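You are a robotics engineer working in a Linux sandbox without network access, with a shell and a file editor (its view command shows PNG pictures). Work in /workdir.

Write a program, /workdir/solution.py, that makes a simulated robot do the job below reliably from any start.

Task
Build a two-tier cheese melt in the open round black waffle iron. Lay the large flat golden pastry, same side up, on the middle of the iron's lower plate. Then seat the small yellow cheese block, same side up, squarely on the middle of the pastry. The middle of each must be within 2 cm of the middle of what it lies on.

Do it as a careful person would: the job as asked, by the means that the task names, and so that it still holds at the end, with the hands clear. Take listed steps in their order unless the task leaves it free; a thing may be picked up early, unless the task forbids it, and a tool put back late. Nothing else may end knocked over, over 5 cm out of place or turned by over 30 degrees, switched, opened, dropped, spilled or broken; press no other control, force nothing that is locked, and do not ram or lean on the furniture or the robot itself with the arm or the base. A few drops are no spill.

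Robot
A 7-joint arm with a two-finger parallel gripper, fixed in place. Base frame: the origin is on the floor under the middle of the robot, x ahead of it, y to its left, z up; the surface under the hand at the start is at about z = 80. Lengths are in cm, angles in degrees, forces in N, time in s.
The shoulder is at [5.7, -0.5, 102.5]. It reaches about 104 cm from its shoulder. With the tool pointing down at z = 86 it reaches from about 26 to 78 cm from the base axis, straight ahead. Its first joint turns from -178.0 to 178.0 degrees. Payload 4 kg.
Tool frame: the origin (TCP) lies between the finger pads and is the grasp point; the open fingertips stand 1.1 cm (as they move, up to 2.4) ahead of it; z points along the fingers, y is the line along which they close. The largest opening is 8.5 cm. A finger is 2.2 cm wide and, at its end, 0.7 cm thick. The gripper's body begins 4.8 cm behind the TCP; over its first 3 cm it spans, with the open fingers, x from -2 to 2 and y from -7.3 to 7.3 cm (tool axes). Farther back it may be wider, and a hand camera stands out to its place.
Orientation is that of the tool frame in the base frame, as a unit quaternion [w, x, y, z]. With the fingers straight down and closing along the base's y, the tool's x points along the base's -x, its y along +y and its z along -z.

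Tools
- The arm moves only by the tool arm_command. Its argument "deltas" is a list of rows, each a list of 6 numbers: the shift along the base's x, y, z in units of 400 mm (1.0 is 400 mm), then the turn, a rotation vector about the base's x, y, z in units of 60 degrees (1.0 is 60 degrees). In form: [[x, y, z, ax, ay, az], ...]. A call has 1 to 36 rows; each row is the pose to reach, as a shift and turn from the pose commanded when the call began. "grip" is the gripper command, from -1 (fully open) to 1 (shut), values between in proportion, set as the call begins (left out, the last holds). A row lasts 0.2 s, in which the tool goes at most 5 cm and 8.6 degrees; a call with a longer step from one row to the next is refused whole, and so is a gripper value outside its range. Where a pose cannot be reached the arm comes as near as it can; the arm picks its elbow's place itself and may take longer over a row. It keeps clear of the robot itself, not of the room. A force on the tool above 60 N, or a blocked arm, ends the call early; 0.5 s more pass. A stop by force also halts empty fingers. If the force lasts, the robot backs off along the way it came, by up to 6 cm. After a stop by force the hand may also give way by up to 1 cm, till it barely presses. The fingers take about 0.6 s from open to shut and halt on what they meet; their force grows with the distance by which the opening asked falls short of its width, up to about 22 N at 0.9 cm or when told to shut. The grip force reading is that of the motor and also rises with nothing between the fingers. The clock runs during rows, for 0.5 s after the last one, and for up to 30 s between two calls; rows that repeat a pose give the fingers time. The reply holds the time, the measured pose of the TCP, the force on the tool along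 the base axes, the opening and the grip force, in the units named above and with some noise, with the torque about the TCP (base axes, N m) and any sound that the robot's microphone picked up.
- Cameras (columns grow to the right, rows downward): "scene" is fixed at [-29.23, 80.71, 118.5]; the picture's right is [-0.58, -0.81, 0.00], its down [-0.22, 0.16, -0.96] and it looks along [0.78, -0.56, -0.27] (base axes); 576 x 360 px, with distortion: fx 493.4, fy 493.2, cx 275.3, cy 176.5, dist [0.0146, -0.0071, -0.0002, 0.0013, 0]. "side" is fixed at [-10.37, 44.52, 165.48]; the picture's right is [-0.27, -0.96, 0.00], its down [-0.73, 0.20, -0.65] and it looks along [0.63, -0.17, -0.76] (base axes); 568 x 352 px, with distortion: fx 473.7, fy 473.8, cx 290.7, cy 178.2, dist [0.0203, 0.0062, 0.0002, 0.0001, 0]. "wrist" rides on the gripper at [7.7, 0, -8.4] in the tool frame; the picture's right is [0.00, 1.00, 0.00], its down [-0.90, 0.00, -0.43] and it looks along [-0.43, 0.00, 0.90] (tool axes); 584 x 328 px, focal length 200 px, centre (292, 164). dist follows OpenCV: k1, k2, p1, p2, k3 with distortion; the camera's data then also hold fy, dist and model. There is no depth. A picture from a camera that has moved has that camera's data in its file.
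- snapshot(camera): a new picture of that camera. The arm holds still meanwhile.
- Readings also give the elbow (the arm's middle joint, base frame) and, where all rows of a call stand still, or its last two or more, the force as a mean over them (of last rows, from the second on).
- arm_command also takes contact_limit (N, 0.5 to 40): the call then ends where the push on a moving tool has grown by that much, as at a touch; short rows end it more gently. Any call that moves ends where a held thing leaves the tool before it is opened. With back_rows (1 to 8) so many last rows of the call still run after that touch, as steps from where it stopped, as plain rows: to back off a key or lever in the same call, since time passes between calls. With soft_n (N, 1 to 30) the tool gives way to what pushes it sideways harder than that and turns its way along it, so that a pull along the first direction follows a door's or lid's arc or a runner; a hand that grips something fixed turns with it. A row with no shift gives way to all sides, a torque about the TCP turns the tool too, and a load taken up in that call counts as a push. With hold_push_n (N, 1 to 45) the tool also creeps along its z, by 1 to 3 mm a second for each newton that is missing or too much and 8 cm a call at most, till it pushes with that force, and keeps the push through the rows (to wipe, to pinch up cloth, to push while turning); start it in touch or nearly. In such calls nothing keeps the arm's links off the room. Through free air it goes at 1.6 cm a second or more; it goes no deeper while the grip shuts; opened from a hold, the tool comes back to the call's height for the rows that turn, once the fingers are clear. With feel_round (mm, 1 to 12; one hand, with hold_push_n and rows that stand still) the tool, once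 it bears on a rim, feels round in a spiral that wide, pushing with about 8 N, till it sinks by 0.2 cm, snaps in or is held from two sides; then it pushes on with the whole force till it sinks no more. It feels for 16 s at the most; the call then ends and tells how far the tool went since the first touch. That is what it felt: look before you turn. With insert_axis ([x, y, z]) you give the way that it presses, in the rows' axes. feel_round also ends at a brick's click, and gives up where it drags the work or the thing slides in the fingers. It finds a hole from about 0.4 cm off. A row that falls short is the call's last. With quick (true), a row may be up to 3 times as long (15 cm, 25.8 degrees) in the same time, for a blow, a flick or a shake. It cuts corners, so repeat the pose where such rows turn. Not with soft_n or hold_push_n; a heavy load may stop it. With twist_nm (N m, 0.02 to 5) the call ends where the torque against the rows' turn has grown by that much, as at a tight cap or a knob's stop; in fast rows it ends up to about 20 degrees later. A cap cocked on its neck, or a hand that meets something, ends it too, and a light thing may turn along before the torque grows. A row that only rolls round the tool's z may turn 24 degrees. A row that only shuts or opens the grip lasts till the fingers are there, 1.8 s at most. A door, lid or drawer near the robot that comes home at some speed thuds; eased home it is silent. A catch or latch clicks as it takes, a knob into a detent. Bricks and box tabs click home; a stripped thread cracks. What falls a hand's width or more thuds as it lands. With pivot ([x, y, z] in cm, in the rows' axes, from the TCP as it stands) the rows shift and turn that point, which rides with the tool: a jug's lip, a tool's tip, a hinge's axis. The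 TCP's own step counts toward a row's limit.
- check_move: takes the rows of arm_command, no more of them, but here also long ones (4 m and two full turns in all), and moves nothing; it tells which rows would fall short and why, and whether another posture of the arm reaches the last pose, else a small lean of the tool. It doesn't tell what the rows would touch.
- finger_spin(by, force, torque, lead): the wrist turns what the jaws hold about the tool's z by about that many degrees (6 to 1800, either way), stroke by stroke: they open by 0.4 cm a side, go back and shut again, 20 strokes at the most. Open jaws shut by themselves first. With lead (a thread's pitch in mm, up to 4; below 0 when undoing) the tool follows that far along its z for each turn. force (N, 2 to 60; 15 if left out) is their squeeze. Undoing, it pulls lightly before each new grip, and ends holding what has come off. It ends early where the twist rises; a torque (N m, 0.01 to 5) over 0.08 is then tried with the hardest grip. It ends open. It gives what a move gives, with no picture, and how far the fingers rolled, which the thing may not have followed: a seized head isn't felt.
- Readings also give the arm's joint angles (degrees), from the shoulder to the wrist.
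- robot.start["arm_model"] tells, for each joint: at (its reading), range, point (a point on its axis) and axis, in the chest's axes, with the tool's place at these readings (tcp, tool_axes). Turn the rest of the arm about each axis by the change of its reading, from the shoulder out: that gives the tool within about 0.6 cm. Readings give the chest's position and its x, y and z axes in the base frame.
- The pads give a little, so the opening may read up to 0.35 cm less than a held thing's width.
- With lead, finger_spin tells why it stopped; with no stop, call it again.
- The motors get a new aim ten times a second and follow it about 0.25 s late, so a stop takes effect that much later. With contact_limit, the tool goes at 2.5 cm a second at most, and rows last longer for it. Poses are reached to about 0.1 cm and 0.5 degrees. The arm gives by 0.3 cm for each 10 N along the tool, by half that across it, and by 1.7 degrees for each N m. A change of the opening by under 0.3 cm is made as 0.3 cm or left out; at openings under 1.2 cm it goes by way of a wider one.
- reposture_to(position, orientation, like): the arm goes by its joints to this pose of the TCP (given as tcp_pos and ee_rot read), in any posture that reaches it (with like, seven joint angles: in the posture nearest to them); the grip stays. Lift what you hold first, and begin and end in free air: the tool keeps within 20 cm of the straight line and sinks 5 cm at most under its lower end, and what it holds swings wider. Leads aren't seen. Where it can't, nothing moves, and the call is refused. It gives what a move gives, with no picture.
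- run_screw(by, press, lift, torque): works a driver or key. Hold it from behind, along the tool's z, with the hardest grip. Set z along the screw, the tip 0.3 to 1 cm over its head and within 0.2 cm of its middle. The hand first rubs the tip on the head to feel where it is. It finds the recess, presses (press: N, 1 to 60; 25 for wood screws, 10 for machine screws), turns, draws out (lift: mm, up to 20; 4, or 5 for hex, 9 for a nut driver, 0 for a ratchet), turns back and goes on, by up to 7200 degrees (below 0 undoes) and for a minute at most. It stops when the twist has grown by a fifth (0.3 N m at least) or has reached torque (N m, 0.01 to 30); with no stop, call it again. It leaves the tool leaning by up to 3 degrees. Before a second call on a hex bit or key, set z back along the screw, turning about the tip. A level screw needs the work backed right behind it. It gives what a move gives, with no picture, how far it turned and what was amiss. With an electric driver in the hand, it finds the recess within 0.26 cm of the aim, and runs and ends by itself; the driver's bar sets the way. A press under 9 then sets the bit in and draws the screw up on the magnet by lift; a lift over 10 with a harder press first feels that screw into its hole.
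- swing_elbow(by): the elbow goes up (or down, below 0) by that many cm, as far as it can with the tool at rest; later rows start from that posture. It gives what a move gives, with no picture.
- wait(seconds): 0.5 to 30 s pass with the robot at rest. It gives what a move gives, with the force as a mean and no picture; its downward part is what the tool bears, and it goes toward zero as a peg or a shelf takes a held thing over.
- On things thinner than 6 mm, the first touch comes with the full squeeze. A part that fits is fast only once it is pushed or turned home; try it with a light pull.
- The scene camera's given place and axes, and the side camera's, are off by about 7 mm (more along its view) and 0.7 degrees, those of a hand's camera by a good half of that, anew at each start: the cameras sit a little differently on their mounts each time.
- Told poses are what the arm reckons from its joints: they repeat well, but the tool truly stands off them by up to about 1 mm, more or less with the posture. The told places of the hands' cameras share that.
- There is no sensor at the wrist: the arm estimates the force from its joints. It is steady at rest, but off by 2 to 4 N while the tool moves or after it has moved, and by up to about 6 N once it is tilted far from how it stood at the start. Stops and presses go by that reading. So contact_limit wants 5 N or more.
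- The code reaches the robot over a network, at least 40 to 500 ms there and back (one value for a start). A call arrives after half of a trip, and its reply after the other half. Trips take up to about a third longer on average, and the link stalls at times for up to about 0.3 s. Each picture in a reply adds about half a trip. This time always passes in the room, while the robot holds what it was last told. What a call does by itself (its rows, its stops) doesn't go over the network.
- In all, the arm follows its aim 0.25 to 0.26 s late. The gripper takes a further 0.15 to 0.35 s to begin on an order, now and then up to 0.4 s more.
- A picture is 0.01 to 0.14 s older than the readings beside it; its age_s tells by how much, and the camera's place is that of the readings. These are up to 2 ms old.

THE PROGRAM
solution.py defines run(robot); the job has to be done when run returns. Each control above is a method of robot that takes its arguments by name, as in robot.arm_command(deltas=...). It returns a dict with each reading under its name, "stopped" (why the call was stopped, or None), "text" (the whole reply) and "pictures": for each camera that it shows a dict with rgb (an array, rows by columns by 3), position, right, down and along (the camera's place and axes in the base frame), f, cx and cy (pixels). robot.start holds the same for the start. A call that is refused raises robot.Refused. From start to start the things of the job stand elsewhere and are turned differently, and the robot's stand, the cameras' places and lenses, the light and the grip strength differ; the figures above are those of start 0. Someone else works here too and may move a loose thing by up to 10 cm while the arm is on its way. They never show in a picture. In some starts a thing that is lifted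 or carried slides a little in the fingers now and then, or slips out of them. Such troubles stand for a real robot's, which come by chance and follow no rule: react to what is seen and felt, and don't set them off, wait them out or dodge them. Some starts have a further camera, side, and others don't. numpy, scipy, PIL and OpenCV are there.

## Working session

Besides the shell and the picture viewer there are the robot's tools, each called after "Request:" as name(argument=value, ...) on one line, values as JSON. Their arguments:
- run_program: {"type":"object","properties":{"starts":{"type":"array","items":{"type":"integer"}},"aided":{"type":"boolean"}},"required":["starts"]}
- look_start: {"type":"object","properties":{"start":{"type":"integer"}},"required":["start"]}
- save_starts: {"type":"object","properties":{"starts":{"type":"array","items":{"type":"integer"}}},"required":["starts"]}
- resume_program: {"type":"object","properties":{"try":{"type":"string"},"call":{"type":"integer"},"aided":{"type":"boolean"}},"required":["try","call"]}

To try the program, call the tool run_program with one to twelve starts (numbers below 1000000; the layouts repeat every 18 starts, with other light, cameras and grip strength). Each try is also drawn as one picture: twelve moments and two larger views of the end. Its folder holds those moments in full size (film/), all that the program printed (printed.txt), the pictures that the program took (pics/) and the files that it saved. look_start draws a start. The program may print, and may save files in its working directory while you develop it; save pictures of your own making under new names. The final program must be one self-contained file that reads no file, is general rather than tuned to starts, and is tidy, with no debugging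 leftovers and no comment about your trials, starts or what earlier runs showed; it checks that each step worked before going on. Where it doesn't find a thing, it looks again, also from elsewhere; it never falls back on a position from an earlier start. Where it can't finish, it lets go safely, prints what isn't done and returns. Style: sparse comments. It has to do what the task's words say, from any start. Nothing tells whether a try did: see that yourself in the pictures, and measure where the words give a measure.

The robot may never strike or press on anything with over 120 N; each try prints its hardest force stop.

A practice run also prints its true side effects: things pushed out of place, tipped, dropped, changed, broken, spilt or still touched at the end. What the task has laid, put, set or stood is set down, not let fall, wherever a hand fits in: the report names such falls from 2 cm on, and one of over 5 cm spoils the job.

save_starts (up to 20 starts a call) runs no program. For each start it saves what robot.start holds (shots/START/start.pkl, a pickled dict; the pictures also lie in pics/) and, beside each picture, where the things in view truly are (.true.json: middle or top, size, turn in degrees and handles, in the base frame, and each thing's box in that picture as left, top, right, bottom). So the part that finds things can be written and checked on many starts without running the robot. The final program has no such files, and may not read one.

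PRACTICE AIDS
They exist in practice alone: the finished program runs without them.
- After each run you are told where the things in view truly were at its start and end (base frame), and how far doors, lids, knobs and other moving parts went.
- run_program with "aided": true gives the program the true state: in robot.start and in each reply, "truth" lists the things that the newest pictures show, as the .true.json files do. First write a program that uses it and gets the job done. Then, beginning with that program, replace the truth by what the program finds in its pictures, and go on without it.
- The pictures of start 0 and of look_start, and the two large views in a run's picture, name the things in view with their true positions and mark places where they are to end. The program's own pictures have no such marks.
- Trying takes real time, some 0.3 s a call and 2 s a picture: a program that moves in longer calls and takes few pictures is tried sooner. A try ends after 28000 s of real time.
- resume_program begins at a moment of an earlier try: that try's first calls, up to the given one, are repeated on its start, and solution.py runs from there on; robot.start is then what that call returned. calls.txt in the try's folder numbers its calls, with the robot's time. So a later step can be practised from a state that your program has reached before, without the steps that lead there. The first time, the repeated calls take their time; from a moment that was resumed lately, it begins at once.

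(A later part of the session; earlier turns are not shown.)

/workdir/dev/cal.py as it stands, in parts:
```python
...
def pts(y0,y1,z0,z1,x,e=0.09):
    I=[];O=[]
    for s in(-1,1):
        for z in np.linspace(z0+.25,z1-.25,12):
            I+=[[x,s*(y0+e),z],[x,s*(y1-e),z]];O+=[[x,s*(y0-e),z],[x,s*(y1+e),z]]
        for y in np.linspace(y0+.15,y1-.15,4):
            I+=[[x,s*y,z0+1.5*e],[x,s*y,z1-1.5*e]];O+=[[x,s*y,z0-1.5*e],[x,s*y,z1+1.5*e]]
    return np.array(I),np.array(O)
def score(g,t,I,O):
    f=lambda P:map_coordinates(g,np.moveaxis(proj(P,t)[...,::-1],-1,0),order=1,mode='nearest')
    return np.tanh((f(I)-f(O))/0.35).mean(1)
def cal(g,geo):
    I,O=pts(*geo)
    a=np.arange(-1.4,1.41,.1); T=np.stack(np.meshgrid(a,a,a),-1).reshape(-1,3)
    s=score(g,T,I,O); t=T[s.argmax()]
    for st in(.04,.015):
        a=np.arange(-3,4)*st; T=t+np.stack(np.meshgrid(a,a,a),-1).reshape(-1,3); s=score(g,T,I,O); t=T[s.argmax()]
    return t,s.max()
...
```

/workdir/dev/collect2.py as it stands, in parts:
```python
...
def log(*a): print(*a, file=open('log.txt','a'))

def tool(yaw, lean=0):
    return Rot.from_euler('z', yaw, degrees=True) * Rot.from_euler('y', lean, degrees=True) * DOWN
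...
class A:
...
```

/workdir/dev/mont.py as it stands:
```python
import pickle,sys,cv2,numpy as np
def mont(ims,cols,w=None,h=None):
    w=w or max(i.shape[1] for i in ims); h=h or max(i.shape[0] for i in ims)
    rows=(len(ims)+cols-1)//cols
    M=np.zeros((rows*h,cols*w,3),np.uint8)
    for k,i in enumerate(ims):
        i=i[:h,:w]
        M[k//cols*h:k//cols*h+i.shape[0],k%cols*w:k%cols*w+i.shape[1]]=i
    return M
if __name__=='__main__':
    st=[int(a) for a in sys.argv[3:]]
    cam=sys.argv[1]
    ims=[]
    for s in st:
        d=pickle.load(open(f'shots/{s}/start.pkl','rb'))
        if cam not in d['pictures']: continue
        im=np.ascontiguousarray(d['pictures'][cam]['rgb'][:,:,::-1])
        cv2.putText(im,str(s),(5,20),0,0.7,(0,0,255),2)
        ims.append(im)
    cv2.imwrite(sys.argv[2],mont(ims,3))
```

Request:
run_program(starts=[2,5,7,9,12,13,16,17], aided=true)

```text
start 2: the program ran to its end; ended at 110 s after 88 calls; force stops 0; side effects: none; picture: runs/008_start2/film.png
truly, at the start (base frame, cm): cheese pastry middle [45.0, 49.3, 81.1], turned -90.0 degrees; waffle iron plate top [63.5, 26.5, 84.1], turned -90.0 degrees; yellow cheese block middle [32.9, 27.9, 81.7], turned -115.0 degrees; white cheese piece middle [35.0, 14.0, 81.5], turned -90.0 degrees; olive tongs arm middle [64.7, 48.5, 88.8], turned to -0.0 degrees (shut 0.0, open 7.0); waffle iron middle [62.8, 26.5, 83.0], turned -90.0 degrees; olives pail middle [66.0, 46.8, 87.5], turned -28.0 degrees; olive tongs middle [66.6, 50.4, 90.7], turned -85.0 degrees; waffle iron lid middle [72.9, 26.5, 95.5], turned to 84.0 degrees (shut 0.0, open 84.0)
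truly, at the end (base frame, cm): cheese pastry middle [63.3, 26.5, 85.2], turned 1.0 degrees; waffle iron plate top [63.5, 26.5, 84.1], turned -90.0 degrees; yellow cheese block middle [63.2, 26.5, 87.9], turned 0.0 degrees; waffle iron lid middle [72.9, 26.5, 95.5], turned to 84.0 degrees (shut 0.0, open 84.0); waffle iron middle [62.8, 26.5, 83.0], turned -90.0 degrees; olive tongs arm middle [64.7, 48.5, 88.8], turned to -0.0 degrees (shut 0.0, open 7.0); olives pail middle [66.0, 46.8, 87.5], turned -28.0 degrees; olive tongs middle [66.6, 50.4, 90.7], turned -85.0 degrees; white cheese piece middle [35.0, 14.0, 81.5], turned -90.0 degrees; party grill middle [61.5, -4.0, 84.6], turned -86.0 degrees; grill tray middle [57.2, -4.0, 82.2], slid to 0.0 (shut 0.0, open 19.0)
truly, parts that move: olive tongs arm turns from 0 (shut) to 7 (open) degrees: -0 at the start, -0 to -0 on the way, -0 at the end; waffle iron lid turns from 0 (shut) to 84 (open) degrees: 84 at the start, 84 to 84 on the way, 84 at the end; grill tray slides from 0 (shut) to 190 (open) mm: 0 at the start, 0 to 0 on the way, 0 at the end

start 5: the program ran to its end; ended at 61 s after 46 calls; force stops 0; side effects: none; picture: runs/008_start5/film.png
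truly, at the start (base frame, cm): cheese pastry middle [37.8, 47.0, 81.1], turned -90.0 degrees; waffle iron plate top [63.5, 26.5, 84.1], turned -90.0 degrees; yellow cheese block middle [39.8, 29.6, 81.7], turned -129.0 degrees; waffle iron lid middle [72.9, 26.5, 95.5], turned to 84.0 degrees (shut 0.0, open 84.0); white cheese piece middle [35.0, 14.0, 81.5], turned -90.0 degrees; waffle iron middle [62.9, 26.5, 83.0], turned -90.0 degrees; party grill middle [61.5, -4.0, 84.6], turned -86.0 degrees; grill tray middle [57.2, -4.1, 82.2], slid to 0.0 (shut 0.0, open 19.0); olive tongs arm middle [64.7, 48.5, 88.8], turned to -0.0 degrees (shut 0.0, open 7.0); olives pail middle [66.0, 46.8, 87.5], turned -28.0 degrees; olive tongs middle [66.6, 50.4, 90.7], turned -85.0 degrees
truly, at the end (base frame, cm): cheese pastry middle [63.5, 26.6, 85.2], turned 1.0 degrees; waffle iron plate top [63.5, 26.5, 84.1], turned -90.0 degrees; yellow cheese block middle [63.5, 26.7, 87.9], turned 0.0 degrees; waffle iron lid middle [72.9, 26.5, 95.5], turned to 84.0 degrees (shut 0.0, open 84.0); waffle iron middle [62.9, 26.5, 83.0], turned -90.0 degrees; olive tongs arm middle [64.7, 48.5, 88.8], turned to -0.0 degrees (shut 0.0, open 7.0); olives pail middle [66.0, 46.8, 87.5], turned -28.0 degrees; olive tongs middle [66.6, 50.4, 90.7], turned -85.0 degrees; white cheese piece middle [35.0, 14.0, 81.5], turned -90.0 degrees; party grill middle [61.5, -4.0, 84.6], turned -86.0 degrees; grill tray middle [57.2, -4.1, 82.2], slid to 0.0 (shut 0.0, open 19.0)
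truly, parts that move: waffle iron lid turns from 0 (shut) to 84 (open) degrees: 84 at the start, 84 to 84 on the way, 84 at the end; grill tray slides from 0 (shut) to 190 (open) mm: 0 at the start, 0 to 0 on the way, 0 at the end; olive tongs arm turns from 0 (shut) to 7 (open) degrees: -0 at the start, -0 to -0 on the way, -0 at the end

start 7: the program ran to its end; ended at 74 s after 60 calls; force stops 0; side effects: none; picture: runs/008_start7/film.png
truly, at the start (base frame, cm): cheese pastry middle [37.9, 45.1, 81.1], turned -90.0 degrees; waffle iron plate top [58.5, 21.5, 84.1], turned -90.0 degrees; yellow cheese block middle [26.1, 25.8, 81.7], turned -138.0 degrees; white cheese piece middle [30.0, 9.0, 81.5], turned -90.0 degrees; waffle iron middle [57.9, 21.5, 83.0], turned -90.0 degrees; waffle iron lid middle [67.9, 21.5, 95.5], turned to 84.0 degrees (shut 0.0, open 84.0); olive tongs arm middle [59.7, 43.5, 88.8], turned to -0.0 degrees (shut 0.0, open 7.0); olive tongs middle [61.6, 45.4, 90.7], turned -85.0 degrees
truly, at the end (base frame, cm): cheese pastry middle [58.4, 21.6, 85.2], turned 1.0 degrees; waffle iron plate top [58.5, 21.5, 84.1], turned -90.0 degrees; yellow cheese block middle [58.4, 21.6, 87.9], turned 0.0 degrees; waffle iron lid middle [67.9, 21.5, 95.5], turned to 84.0 degrees (shut 0.0, open 84.0); waffle iron middle [57.9, 21.5, 83.0], turned -90.0 degrees; olive tongs arm middle [59.7, 43.5, 88.8], turned to -0.0 degrees (shut 0.0, open 7.0); olives pail middle [61.0, 41.8, 87.5], turned -28.0 degrees; olive tongs middle [61.6, 45.4, 90.7], turned -85.0 degrees; white cheese piece middle [30.0, 9.0, 81.5], turned -90.0 degrees; party grill middle [56.5, -9.0, 84.6], turned -86.0 degrees; grill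 tray middle [52.2, -9.1, 82.2], slid to 0.0 (shut 0.0, open 19.0)
truly, parts that move: waffle iron lid turns from 0 (shut) to 84 (open) degrees: 84 at the start, 84 to 84 on the way, 84 at the end; olive tongs arm turns from 0 (shut) to 7 (open) degrees: -0 at the start, -0 to -0 on the way, -0 at the end; grill tray slides from 0 (shut) to 190 (open) mm: 0 at the start, 0 to 0 on the way, 0 at the end

start 9: the program ran to its end; ended at 74 s after 46 calls; force stops 0; side effects: none; picture: runs/008_start9/film.png
truly, at the start (base frame, cm): cheese pastry middle [36.8, 72.6, 81.1], turned -90.0 degrees; waffle iron plate top [63.5, 26.5, 84.1], turned -90.0 degrees; yellow cheese block middle [34.7, 33.6, 81.7], turned -127.0 degrees; white cheese piece middle [35.0, 14.0, 81.5], turned -90.0 degrees
truly, at the end (base frame, cm): cheese pastry middle [63.6, 26.5, 85.2], turned -179.0 degrees; waffle iron plate top [63.5, 26.5, 84.1], turned -90.0 degrees; yellow cheese block middle [63.6, 26.5, 87.9], turned 0.0 degrees; waffle iron lid middle [72.9, 26.5, 95.5], turned to 84.0 degrees (shut 0.0, open 84.0); waffle iron middle [62.8, 26.5, 83.0], turned -90.0 degrees; olive tongs arm middle [64.7, 48.5, 88.8], turned to -0.0 degrees (shut 0.0, open 7.0); olives pail middle [66.0, 46.8, 87.5], turned -28.0 degrees; olive tongs middle [66.6, 50.4, 90.7], turned -85.0 degrees; white cheese piece middle [35.0, 14.0, 81.5], turned -90.0 degrees; party grill middle [61.5, -4.0, 84.6], turned -86.0 degrees; grill tray middle [57.2, -4.0, 82.2], slid to 0.0 (shut 0.0, open 19.0)
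truly, parts that move: olive tongs arm turns from 0 (shut) to 7 (open) degrees: -0 at the start, -0 to -0 on the way, -0 at the end; waffle iron lid turns from 0 (shut) to 84 (open) degrees: 84 at the start, 84 to 84 on the way, 84 at the end; grill tray slides from 0 (shut) to 190 (open) mm: 0 at the start, 0 to 0 on the way, 0 at the end; pail handle turns from 0 (shut) to 234 (open) degrees: -0 at the start, -0 to -0 on the way, -0 at the end

start 12: the program ran to its end; ended at 57 s after 46 calls; force stops 0; side effects: none; picture: runs/008_start12/film.png
truly, at the start (base frame, cm): cheese pastry middle [45.4, 74.8, 81.1], turned -90.0 degrees; waffle iron plate top [63.5, 31.5, 84.1], turned -90.0 degrees; yellow cheese block middle [35.6, 41.7, 81.7], turned 145.0 degrees; party grill middle [61.5, 1.0, 84.6], turned -86.0 degrees; grill tray middle [57.2, 0.9, 82.2], slid to 0.0 (shut 0.0, open 19.0); white cheese piece middle [35.0, 19.0, 81.5], turned -90.0 degrees; waffle iron lid middle [72.9, 31.5, 95.5], turned to 84.0 degrees (shut 0.0, open 84.0); waffle iron middle [62.9, 31.5, 83.0], turned -90.0 degrees
truly, at the end (base frame, cm): cheese pastry middle [63.7, 31.5, 85.2], turned -179.0 degrees; waffle iron plate top [63.5, 31.5, 84.1], turned -90.0 degrees; yellow cheese block middle [63.7, 31.5, 87.9], turned 180.0 degrees; waffle iron lid middle [72.9, 31.5, 95.5], turned to 84.0 degrees (shut 0.0, open 84.0); waffle iron middle [62.9, 31.5, 83.0], turned -90.0 degrees; olive tongs arm middle [64.7, 53.5, 88.8], turned to -0.0 degrees (shut 0.0, open 7.0); olives pail middle [66.0, 51.8, 87.5], turned -28.0 degrees; olive tongs middle [66.6, 55.4, 90.7], turned -85.0 degrees; white cheese piece middle [35.0, 19.0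, 81.5], turned -90.0 degrees; party grill middle [61.5, 1.0, 84.6], turned -86.0 degrees; grill tray middle [57.2, 0.9, 82.2], slid to 0.0 (shut 0.0, open 19.0)
truly, parts that move: grill tray slides from 0 (shut) to 190 (open) mm: 0 at the start, 0 to 0 on the way, 0 at the end; waffle iron lid turns from 0 (shut) to 84 (open) degrees: 84 at the start, 84 to 84 on the way, 84 at the end; olive tongs arm turns from 0 (shut) to 7 (open) degrees: -0 at the start, -0 to -0 on the way, -0 at the end; pail handle turns from 0 (shut) to 234 (open) degrees: -0 at the start, -0 to -0 on the way, -0 at the end

start 13: the program ran to its end; ended at 65 s after 46 calls; force stops 0; side effects: none; picture: runs/008_start13/film.png
truly, at the start (base frame, cm): cheese pastry middle [30.6, 69.4, 81.1], turned -90.0 degrees; waffle iron plate top [58.5, 26.5, 84.1], turned -90.0 degrees; yellow cheese block middle [31.8, 33.1, 81.7], turned -34.0 degrees; party grill middle [56.5, -4.0, 84.6], turned -86.0 degrees; waffle iron lid middle [67.9, 26.5, 95.5], turned to 84.0 degrees (shut 0.0, open 84.0); grill tray middle [52.2, -4.1, 82.2], slid to 0.0 (shut 0.0, open 19.0); white cheese piece middle [30.0, 14.0, 81.5], turned -90.0 degrees; waffle iron middle [57.9, 26.5, 83.0], turned -90.0 degrees
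truly, at the end (base frame, cm): cheese pastry middle [58.6, 26.5, 85.2], turned -179.0 degrees; waffle iron plate top [58.5, 26.5, 84.1], turned -90.0 degrees; yellow cheese block middle [58.6, 26.4, 87.9], turned 0.0 degrees; waffle iron lid middle [67.9, 26.5, 95.5], turned to 84.0 degrees (shut 0.0, open 84.0); waffle iron middle [57.9, 26.5, 83.0], turned -90.0 degrees; olive tongs arm middle [59.7, 48.5, 88.8], turned to -0.0 degrees (shut 0.0, open 7.0); olives pail middle [61.0, 46.8, 87.5], turned -28.0 degrees; olive tongs middle [61.6, 50.4, 90.7], turned -85.0 degrees; white cheese piece middle [30.0, 14.0, 81.5], turned -90.0 degrees; party grill middle [56.5, -4.0, 84.6], turned -86.0 degrees; grill tray middle [52.2, -4.1, 82.2], slid to 0.0 (shut 0.0, open 19.0)
truly, parts that move: waffle iron lid turns from 0 (shut) to 84 (open) degrees: 84 at the start, 84 to 84 on the way, 84 at the end; grill tray slides from 0 (shut) to 190 (open) mm: 0 at the start, 0 to 0 on the way, 0 at the end; olive tongs arm turns from 0 (shut) to 7 (open) degrees: -0 at the start, -0 to -0 on the way, -0 at the end

start 16: the program ran to its end; ended at 57 s after 46 calls; force stops 0; side effects: none; picture: runs/008_start16/film.png
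truly, at the start (base frame, cm): cheese pastry middle [43.0, 50.9, 81.1], turned -90.0 degrees; waffle iron plate top [63.5, 26.5, 84.1], turned -90.0 degrees; yellow cheese block middle [41.9, 16.9, 81.7], turned -56.0 degrees; white cheese piece middle [35.0, 14.0, 81.5], turned -90.0 degrees
truly, at the end (base frame, cm): cheese pastry middle [63.6, 26.6, 85.2], turned 2.0 degrees; waffle iron plate top [63.5, 26.5, 84.1], turned -90.0 degrees; yellow cheese block middle [63.6, 26.7, 87.9], turned 0.0 degrees; waffle iron lid middle [72.9, 26.5, 95.5], turned to 84.0 degrees (shut 0.0, open 84.0); waffle iron middle [62.9, 26.5, 83.0], turned -90.0 degrees; olive tongs arm middle [64.7, 48.5, 88.8], turned to -0.0 degrees (shut 0.0, open 7.0); olives pail middle [66.0, 46.8, 87.5], turned -28.0 degrees; olive tongs middle [66.6, 50.4, 90.7], turned -85.0 degrees; white cheese piece middle [35.0, 14.0, 81.5], turned -90.0 degrees; party grill middle [61.5, -4.0, 84.6], turned -86.0 degrees; grill tray middle [57.2, -4.1, 82.2], slid to 0.0 (shut 0.0, open 19.0)
truly, parts that move: olive tongs arm turns from 0 (shut) to 7 (open) degrees: -0 at the start, -0 to -0 on the way, -0 at the end; waffle iron lid turns from 0 (shut) to 84 (open) degrees: 84 at the start, 84 to 84 on the way, 84 at the end; grill tray slides from 0 (shut) to 190 (open) mm: 0 at the start, 0 to 0 on the way, 0 at the end

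start 17: the program ran to its end; ended at 76 s after 47 calls; force stops 0; side effects: none; picture: runs/008_start17/film.png
truly, at the start (base frame, cm): cheese pastry middle [37.9, 76.4, 81.1], turned -90.0 degrees; waffle iron plate top [63.5, 31.5, 84.1], turned -90.0 degrees; yellow cheese block middle [42.8, 37.6, 81.7], turned -147.0 degrees; white cheese piece middle [35.0, 19.0, 81.5], turned -90.0 degrees
truly, at the end (base frame, cm): cheese pastry middle [63.8, 31.4, 85.2], turned -179.0 degrees; waffle iron plate top [63.5, 31.5, 84.1], turned -90.0 degrees; yellow cheese block middle [63.8, 31.3, 87.9], turned 180.0 degrees; waffle iron lid middle [72.9, 31.5, 95.5], turned to 84.0 degrees (shut 0.0, open 84.0); waffle iron middle [62.8, 31.5, 83.0], turned -90.0 degrees; olive tongs arm middle [64.7, 53.5, 88.8], turned to -0.0 degrees (shut 0.0, open 7.0); olives pail middle [66.0, 51.8, 87.5], turned -28.0 degrees; olive tongs middle [66.6, 55.4, 90.7], turned -85.0 degrees; white cheese piece middle [35.0, 19.0, 81.5], turned -90.0 degrees; party grill middle [61.5, 1.0, 84.6], turned -86.0 degrees; grill tray middle [57.2, 1.0, 82.2], slid to 0.0 (shut 0.0, open 19.0)
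truly, parts that move: waffle iron lid turns from 0 (shut) to 84 (open) degrees: 84 at the start, 84 to 84 on the way, 84 at the end; olive tongs arm turns from 0 (shut) to 7 (open) degrees: -0 at the start, -0 to -0 on the way, -0 at the end; grill tray slides from 0 (shut) to 190 (open) mm: 0 at the start, 0 to 0 on the way, 0 at the end; pail handle turns from 0 (shut) to 234 (open) degrees: -0 at the start, -0 to -0 on the way, -0 at the end
```

```bash
cd /workdir; for s in 2 7; do echo == $s; grep  "look\|held\|LOST\|placed\|front\|stopped" runs/008_start$s/log.txt | sed -E 's/\[[-0-9., ]{30,}\]//; s/; the comm.*//; s/[(),]//g' | sed "s/'cheese p'//; s/'yellow c'//" | cut -c1-130 | head -28; done
cat > dev/ch.py <<'E'
import pickle,sys,cv2,numpy as np,glob
sys.path.insert(0,'dev')
from mont import mont
ims=[]
for s,tags in ((2,('survey','cplaced')),(7,('plook','cplaced')),(12,('clook','end')),(13,('survey','cplaced'))):
    L=dict(pickle.load(open(f'runs/008_start{s}/log.pkl','rb')))
    for t in tags:
        rgb=L[t]['pictures']['wrist']['rgb']; f=cv2.GaussianBlur(rgb.astype(np.float32),(0,0),.7)
        l=np.log(f+35); c=np.minimum(l[...,0],l[...,1])-l[...,2]; c-=np.median(c)
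        cr=(slice(0,260),slice(110,470))
        ims+=[rgb[cr][...,::-1],cv2.applyColorMap(np.uint8(np.clip(c[cr]*350+20,0,255)),cv2.COLORMAP_TURBO)]
cv2.imwrite('dev/a.png',mont(ims,4))
E
python3 dev/ch.py
```

```text
== 2
    plook [ [45.0 49.3 81.1] -90.0 0  [32.9 27.9 81.7] -115.0 0]
grip 6.19 16.1 [45.02 49.22 81.94] F [0.7 1.4 -0.8] open 6.23 1.9 stopped in row 2: the held thing left the tool
    pheld [ [45.1 49.3 85.5] -90.0 0  [32.9 27.9 81.7] -115.0 0]
    pfront [ [43.3 26.4 88.2] 0.0 0  [32.9 27.9 81.7] -115.0 0]
    pplaced [ [63.3 26.5 85.2] 1.0 0  [32.9 27.9 81.7] -115.0 0]
    clook [ [63.3 26.5 85.2] 1.0 0  [32.9 27.9 81.7] -115.0 0]
move 47.0 [32.88 27.87 87.3] F [-0.5 1.0 -1.5] open 4.2 0.0 stopped in row 3: the held thing left the tool
    cheld [ [63.3 26.5 85.2] 1.0 0  [32.8 27.8 81.7] -114.0 0]
LOST c 0.1
    cplaced [ [63.3 26.5 85.2] 1.0 0  [32.8 27.8 81.7] -114.0 0]
    clook [ [63.3 26.5 85.2] 1.0 0  [32.8 27.8 81.7] -114.0 0]
move 63.0 [32.75 27.77 87.33] F [0.1 1.2 -1.3] open 4.24 0.1 stopped in row 4: the held thing left the tool
    cheld [ [63.3 26.5 85.2] 1.0 0  [32.8 27.6 81.7] -111.0 0]
LOST c 0.1
    cplaced [ [63.3 26.5 85.2] 1.0 0  [32.8 27.6 81.7] -111.0 0]
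    clook [ [63.3 26.5 85.2] 1.0 0  [32.8 27.6 81.7] -111.0 0]
move 79.0 [32.78 27.52 87.31] F [-0.4 1.9 -1.0] open 4.2 0.0 stopped in row 3: the held thing left the tool
    cheld [ [63.3 26.5 85.2] 1.0 0  [32.8 27.6 81.7] -111.0 0]
LOST c 0.0
    cplaced [ [63.3 26.5 85.2] 1.0 0  [32.8 27.6 81.7] -111.0 0]
    clook [ [63.3 26.5 85.2] 1.0 0  [32.8 27.6 81.7] -111.0 0]
    cheld [ [63.3 26.5 85.2] 1.0 0  [32.9 27.6 86.3] -111.0 1]
    cfront [ [63.3 26.5 85.2] 1.0 0  [43.4 26.5 90.6] 0.0 1]
move 105.0 [63.31 26.52 89.67] F [-0.1 0.5 0.6] open 4.48 11.4 stopped in row 8: the force on the tool changed by as much as was a
    cplaced [ [63.3 26.5 85.2] 1.0 0  [63.2 26.5 87.9] 0.0 3]
== 7
    plook [ [37.9 45.1 81.1] -90.0 0  [26.1 25.8 81.7] -138.0 0]
    pheld [ [37.9 45.1 85.3] -89.0 0  [26.1 25.8 81.7] -138.0 0]
    pfront [ [38.5 21.5 88.1] 1.0 0  [26.1 25.8 81.7] -138.0 0]
move 26.6 [58.48 21.54 86.34] F [-0.5 0.2 0.7] open 5.73 5.6 stopped in row 8: the force on the tool changed by as much as was ask
    pplaced [ [58.4 21.6 85.2] 1.0 0  [26.1 25.8 81.7] -138.0 0]
    clook [ [58.4 21.6 85.2] 1.0 0  [26.1 25.8 81.7] -138.0 0]
move 40.7 [26.09 25.8 87.37] F [-0.6 0.2 -2.9] open 4.2 0.1 stopped in row 4: the held thing left the tool
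    cheld [ [58.4 21.6 85.2] 1.0 0  [26.3 25.9 81.7] -138.0 0]
LOST c 0.0
    cplaced [ [58.4 21.6 85.2] 1.0 0  [26.3 25.9 81.7] -138.0 0]
    clook [ [58.4 21.6 85.2] 1.0 0  [26.3 25.9 81.7] -138.0 0]
    cheld [ [58.4 21.6 85.2] 1.0 0  [26.3 26.0 86.3] -138.0 0]
    cfront [ [58.4 21.6 85.2] 1.0 0  [38.4 21.5 91.1] 0.0 0]
move 69.2 [58.42 21.58 89.53] F [-0.4 0.6 -1.1] open 4.48 8.2 stopped in row 7: the force on the tool changed by as much as was as
    cplaced [ [58.4 21.6 85.2] 1.0 0  [58.4 21.6 87.9] 0.0 3]
```

View /workdir/dev/a.png

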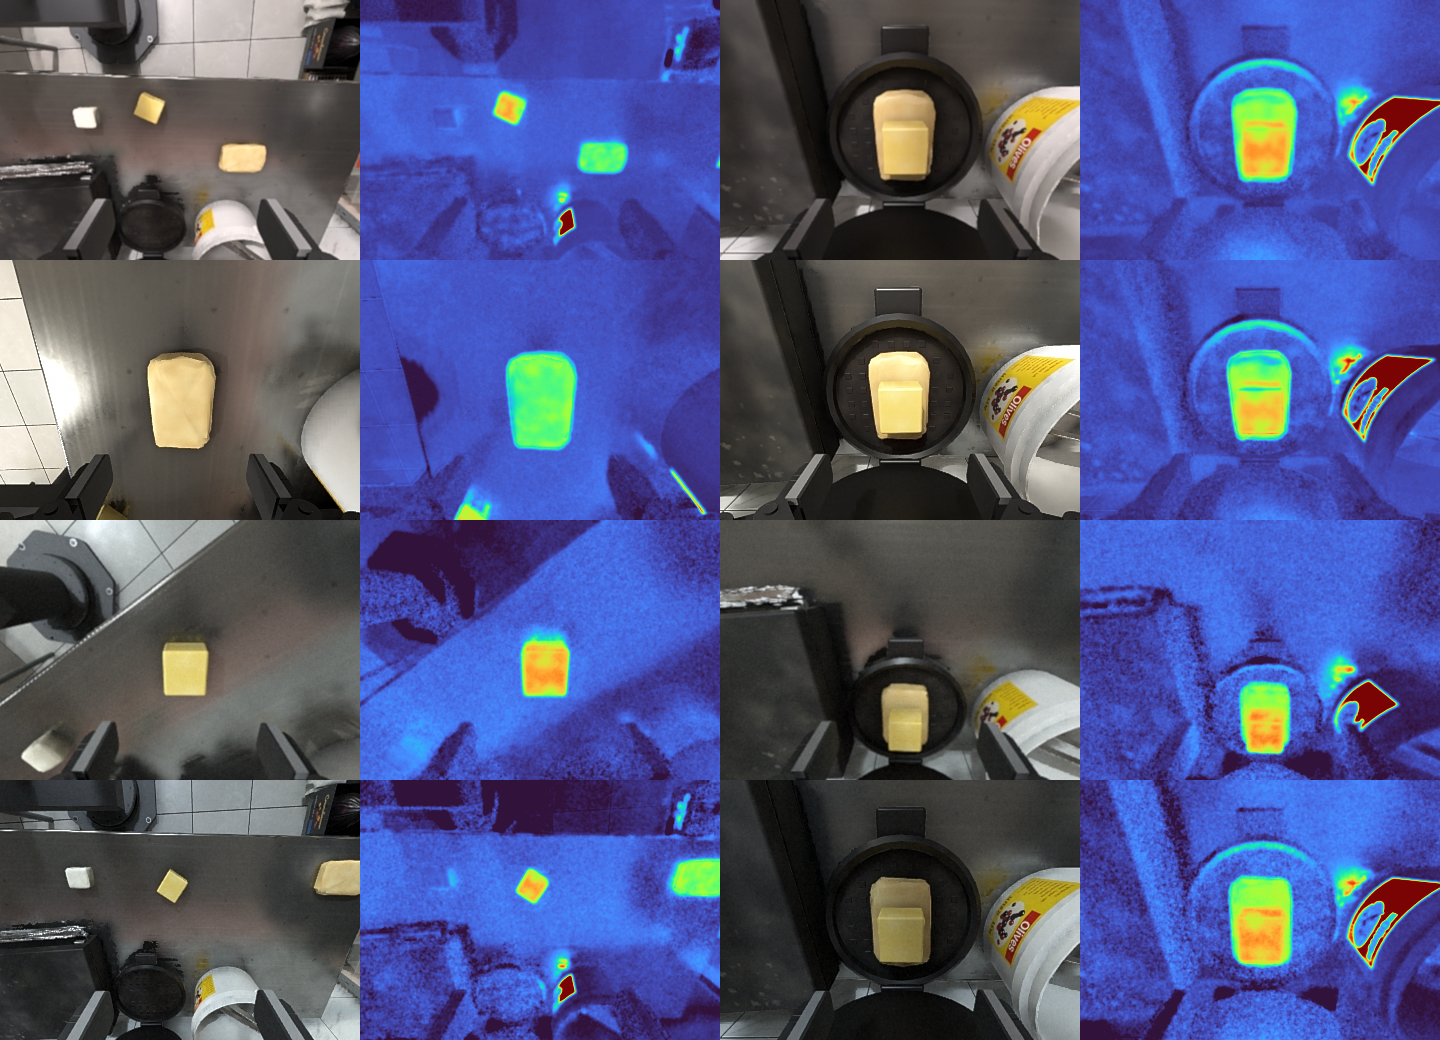

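```bash
cd /workdir; for s in 2 5 7 9 12 13 16 17; do echo -n "$s: "; grep  "^grip" runs/008_start$s/log.txt | awk '$2<8{printf "%s>%s/%s ",$2,$12,$13}'; echo; done; grep -A3 "grip 4.20" runs/008_start2/log.txt | sed -E 's/\[[-0-9., ]{30,}\]//' | cut -c1-100 | head -6
```

```text
2: 6.50>6.55/0.4 6.19>6.23/1.9 5.88>5.93/2.8 5.57>5.64/5.0 4.70>4.67/0.0 4.20>4.48/10.8 4.70>4.71/0.0 4.20>4.45/11.2 4.70>4.67/0.0 4.20>4.48/10.8 4.70>4.71/0.0 4.20>4.48/10.5 
5: 6.50>6.57/1.2 6.19>6.23/2.4 5.88>6.01/3.8 5.57>5.8/5.4 4.70>4.71/0.0 4.20>4.5/7.2 
7: 6.50>6.57/1.1 6.19>6.08/3.0 5.88>6.01/3.3 5.57>5.73/6.1 4.70>4.68/0.1 4.20>4.48/10.0 4.70>4.72/0.0 4.20>4.48/8.7 
9: 6.50>6.56/1.3 6.19>6.25/2.5 5.88>5.96/3.0 5.57>5.76/5.5 4.70>4.73/0.0 4.20>4.49/7.3 
12: 6.50>6.55/0.8 6.19>6.24/2.2 5.88>5.96/3.7 5.57>5.77/5.6 4.70>4.73/0.0 4.20>4.48/7.4 
13: 6.50>6.56/1.2 6.19>6.27/2.5 5.88>6.05/3.4 5.57>5.79/5.0 4.70>4.72/0.0 4.20>4.48/6.0 
16: 6.50>6.55/1.1 6.19>6.23/1.9 5.88>6.0/3.7 5.57>5.75/5.7 4.70>4.71/0.0 4.20>4.49/7.0 
17: 6.50>6.55/1.2 6.19>6.08/3.4 5.88>6.04/1.4 5.57>5.71/4.2 5.26>5.44/6.4 4.70>4.72/0.1 4.20>4.49/8.6 
grip 4.20 45.5 [32.86, 27.91, 82.81] F [-0.1, 0.2, 1.0] open 4.48 10.8   []
move 47.0 [32.88, 27.87, 87.3] F [-0.5, 1.0, -1.5] open 4.2 0.0 stopped in row 3: the held thing lef
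    cheld [('cheese p', [63.3, 26.5, 85.2], 1.0, 0), ('yellow c', [32.8, 27.8, 81.7], -114.0, 0)]
wait 48.8 [32.88, 27.87, 87.31] F [-0.4, 1.0, -1.8] open 4.2 0.1   []
--
grip 4.20 61.6 [32.78, 27.79, 82.8] F [-0.7, -0.2, 0.0] open 4.45 11.2   []
```

```bash
cd /workdir; cat > dev/rect.py <<'E'
import pickle,sys,cv2,numpy as np
sys.path.insert(0,'dev')
from mont import mont
import cal
from scipy.ndimage import gaussian_filter
from scipy.spatial.transform import Rotation as Rot
# zero-mean gauge for the pad strips
G=[np.log(gaussian_filter(pickle.load(open(f'shots/{s}/start.pkl','rb'))['pictures']['wrist']['rgb'].mean(2),.6)+8) for s in range(36)]
geo=[4.4,4.97,-2.65,1.0,1.1]
from scipy.optimize import minimize
for it in range(4):
    res=[cal.cal(g,geo) for g in G]; T=np.array([r[0] for r in res]); print(geo,T.mean(0).round(3),T.std(0).round(3),np.mean([r[1] for r in res]).round(3))
    T=T-T.mean(0)*[1,0,1]
    def c(v):
        I,O=cal.pts(*v,1.1); return -np.mean([cal.score(g,t[None],I,O)[0] for g,t in zip(G,T)])
    x0=np.array(geo[:4]); v=minimize(c,x0,method='Nelder-Mead',options=dict(initial_simplex=np.vstack([x0,x0+.08*np.eye(4)]))).x; geo=[*map(float,np.round(v,2)),1.1]
E
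python3 dev/rect.py
```

```text
[4.4, 4.97, -2.65, 1.0, 1.1] [ 0.088 -0.078  0.001] [0.273 0.264 0.43 ] 0.948
[4.36, 4.91, -2.68, 0.81, 1.1] [-0.003 -0.076  0.013] [0.267 0.261 0.426] 0.956
[4.36, 4.91, -2.69, 0.8, 1.1] [-0.003 -0.076  0.001] [0.268 0.262 0.424] 0.956
[4.36, 4.91, -2.68, 0.8, 1.1] [-0.004 -0.076  0.007] [0.268 0.261 0.426] 0.956
```

```bash
cd /workdir; cat > dev/vis.py <<'E'
"""Build the cheese melt: pastry onto the waffle iron's lower plate, cheese block onto the pastry.

Lengths are in cm, angles in degrees, forces in N.
"""
from dataclasses import dataclass, replace
from itertools import product

import cv2
import numpy as np
from scipy.ndimage import map_coordinates
from scipy.optimize import least_squares
from scipy.spatial.transform import Rotation

COUNTER_Z = 80.0
UP = np.array([0.0, 0.0, 1.0])


def unit(angle):
    a = np.radians(angle)
    return np.stack([np.cos(a), np.sin(a), np.zeros_like(a)], -1)


def grid(*axes):
    return np.stack(np.meshgrid(*axes, indexing="ij"), -1).reshape(-1, len(axes))


def box(xs, ys, zs):
    return np.array(list(product(xs, ys, zs)), float)


def tip_length(opening):
    """How far the fingertips stand ahead of the TCP."""
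    return np.interp(opening, [0.0, 3.0, 4.5, 6.0, 7.0, 8.5], [2.4, 2.3, 2.15, 1.85, 1.6, 1.1])


def hand_parts(opening):
    """Convex pieces of the gripper, in the tool frame."""
    half, tip = opening / 2, tip_length(opening)
    parts = [box((-3.7, 3.7), (-4.3, 4.3), (-9.0, -8.2)), box((-2.0, 2.0), (-4.3, 4.3), (-8.2, -6.5))]
    for side in (-1, 1):
        pad = box((-1.2, 1.2), side * np.array([half, half + 0.8]), (tip, tip - 3.8))
        joint = box((-1.5, 1.5), side * np.array([half, half + 1.7]), (tip - 3.8, tip - 5.0))
        link = box((-2.0, 2.0), side * np.array([half * 0.6, half + 3.1]), (tip - 6.0, -8.5))
        parts += [np.vstack([pad, joint]), np.vstack([joint, link])]
    return parts


class View:
    """A hand-camera picture; shift corrects the camera's told place, in the tool frame."""

    def __init__(self, picture, tcp, tool, opening, shift):
        self.tcp, self.tool = tcp, tool
        self.origin = np.asarray(picture["position"]) + tool @ shift
        self.axes = np.array([picture[k] for k in ("right", "down", "along")])
        self.f = picture["f"]
        self.middle = np.array([picture["cx"], picture["cy"]]) - 0.5
        rgb = cv2.GaussianBlur(picture["rgb"].astype(np.float32), (0, 0), 0.7)
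        self.grey = np.log(rgb.mean(2) + 8)
        tones = np.log(rgb + 35)
        tones -= np.median(tones - tones[..., 1:2], axis=(0, 1))
        self.yellow = tones[..., :2].min(2) - tones[..., 2]
        hand = np.zeros(self.grey.shape, np.uint8)
        for part in hand_parts(opening):
            cv2.fillConvexPoly(hand, cv2.convexHull(self.project(tcp + part @ tool.T).astype(np.int32)), 1)
        self.free = 1.0 - cv2.dilate(hand, np.ones((3, 3), np.uint8))

    def project(self, points):
        local = (points - self.origin) @ self.axes.T
        return local[..., :2] / np.maximum(local[..., 2:], 0.5) * self.f + self.middle

    def ground(self, pixels, z):
        """Where the rays through these pixels meet the level z."""
        flat = (pixels - self.middle) / self.f
        rays = np.concatenate([flat, np.ones_like(flat[..., :1])], -1) @ self.axes
        return self.origin + rays * (z - self.origin[2]) / np.minimum(rays[..., 2:], -1e-3)

    @staticmethod
    def read(image, pixels):
        return map_coordinates(image, [pixels[..., 1], pixels[..., 0]], order=1, mode="nearest")

    def shows(self, pixels):
        return map_coordinates(self.free, [pixels[..., 1], pixels[..., 0]], order=0) > 0.5


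def mount_shift(views):
    """The camera's offset on its mount, from the light strips on the open finger pads."""
    x, (y0, y1), (z0, z1), gap = 1.1, (4.36, 4.91), (-2.68, 0.8), 0.09
    pairs = []
    for side in (-1, 1):
        for z in np.linspace(z0 + 0.25, z1 - 0.25, 12):
            pairs += [[(x, side * (y + k * gap), z) for k in (way, -way)] for y, way in ((y0, 1), (y1, -1))]
        for y in np.linspace(y0 + 0.15, y1 - 0.15, 4):
            pairs += [[(x, side * y, z + k * 1.5 * gap) for k in (way, -way)] for z, way in ((z0, 1), (z1, -1))]
    pairs = np.array(pairs)
    best = np.zeros(3)
    for step, count in ((0.1, 15), (0.04, 3), (0.015, 3)):
        shifts = best + grid(*[np.arange(-count, count + 1) * step] * 3)
        score = 0
        for view in views:
            grey = view.read(view.grey, view.project(view.tcp + (pairs - shifts[:, None, None]) @ view.tool.T))
            score += np.tanh((grey[..., 0] - grey[..., 1]) / 0.35).mean(1) / len(views)
        best = shifts[score.argmax()]
    return best, score.max()
E
cat > dev/data.py <<'E'
import pickle,glob,sys,numpy as np,os,importlib
from scipy.spatial.transform import Rotation as Rot
sys.path[:0]=['/workdir/dev','/workdir']
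V=importlib.import_module(os.environ.get('MOD','vis'))
def mk(r,shift):
    q=r['ee_rot']; return V.View(r['pictures']['wrist'],np.array(r['tcp_pos']),Rot.from_quat([*q[1:],q[0]]).as_matrix(),r['opening'],shift)
def runs(pats=('runs/005*','runs/008*')):
    for d in sorted(sum((glob.glob('/workdir/'+p) for p in pats),[])):
        L=pickle.load(open(d+'/log.pkl','rb'))
        f=d+'/shift.npy'
        if not os.path.exists(f): np.save(f,V.mount_shift([mk(r,np.zeros(3)) for t,r in L[:3]])[0])
        sh=np.load(f); T={}; out=[]
        for t,r in L:
            T={**T,**{a['name']:a for a in r.get('truth') or []}}
            out.append((t,mk(r,sh),T,r))
        yield d.split('/')[-1],sh,out
E
cat > dev/geo.py <<'E'
from data import *
import cv2
from mont import mont
Rs=np.arange(7,10.6,.05); Zs=np.arange(83,87,.1); A=V.unit(np.arange(0,360,5.))
S=np.zeros((len(Zs),len(Rs))); n=0; ims=[]
Us=np.arange(7,11,.1); LR=np.arange(8,10.5,.1); LZ=np.arange(93,97,.1); SL=0
for name,sh,L in runs():
    for t,v,T,r in L:
        if t not in('survey','iron','pplaced','cplaced','end','pover','cover') or 'waffle iron plate' not in T: continue
        P=np.array(T['waffle iron plate']['top'])*[1,1,0]
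        pts=P+A[None,None]*Rs[None,:,None,None]+Zs[:,None,None,None]*V.UP
        a=v.project(pts); b=v.project(pts+A*.01); d=(b-a); d/=np.linalg.norm(d,axis=-1,keepdims=True)
        g=(v.read(v.grey,a+d)-v.read(v.grey,a-d)); ok=v.shows(a)
        S+=(np.tanh(abs(g)/.1)*ok).sum(-1)/np.maximum(ok.sum(-1),1); n+=1
        if t in('survey','iron','end'):
            G=V.grid(Us,LZ,LR); up=np.array([-np.sin(np.radians(6)),0,np.cos(np.radians(6))]); an=np.radians(np.arange(0,360,10)); D=np.cos(an)[:,None]*[0,1,0]+np.sin(an)[:,None]*up
            C=P+np.c_[G[:,0],0*G[:,0],G[:,1]]
            a=v.project(C[:,None]+D*(G[:,2,None,None]+.25)); b=v.project(C[:,None]+D*(G[:,2,None,None]-.25)); ok=v.shows(a)
            SL=SL+(np.tanh((v.read(v.grey,a)-v.read(v.grey,b))/1.)*ok).sum(-1)/np.maximum(ok.sum(-1),1)
        if name=='008_start13' and t in('iron','pover','cover'):
            im=np.ascontiguousarray(((r['pictures']['wrist']['rgb'][...,::-1]/255.)**.6*255).astype(np.uint8))
            cs,_=cv2.findContours(np.uint8(v.free<.5),cv2.RETR_LIST,cv2.CHAIN_APPROX_NONE); cv2.drawContours(im,cs,-1,(0,0,255),1); ims.append(im)
S/=n
from scipy.ndimage import maximum_filter
for i,j in zip(*np.nonzero((S==maximum_filter(S,(15,7)))&(S>.4))): print('rim z',Zs[i].round(2),'r',Rs[j].round(2),S[i,j].round(2))
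print('lid',G[SL.argmax()])
ims.append(cv2.resize(cv2.applyColorMap(np.uint8(255*(S-S.min())/np.ptp(S)),cv2.COLORMAP_TURBO),(584,328),interpolation=0))
cv2.imwrite('/workdir/dev/a.png',mont(ims,2))
E
cd dev; time python3 geo.py
```

```text
rim z 83.0 r 8.85 0.68
rim z 83.8 r 8.1 0.77
rim z 83.9 r 8.85 0.67
rim z 84.9 r 9.35 0.86
rim z 85.0 r 8.1 0.81
rim z 85.6 r 8.7 0.84
rim z 85.9 r 7.6 0.77
rim z 86.7 r 7.95 0.7
lid [ 8.3 95.   9.3]
real	0m43.056s
user	0m37.141s
sys	0m5.098s
```

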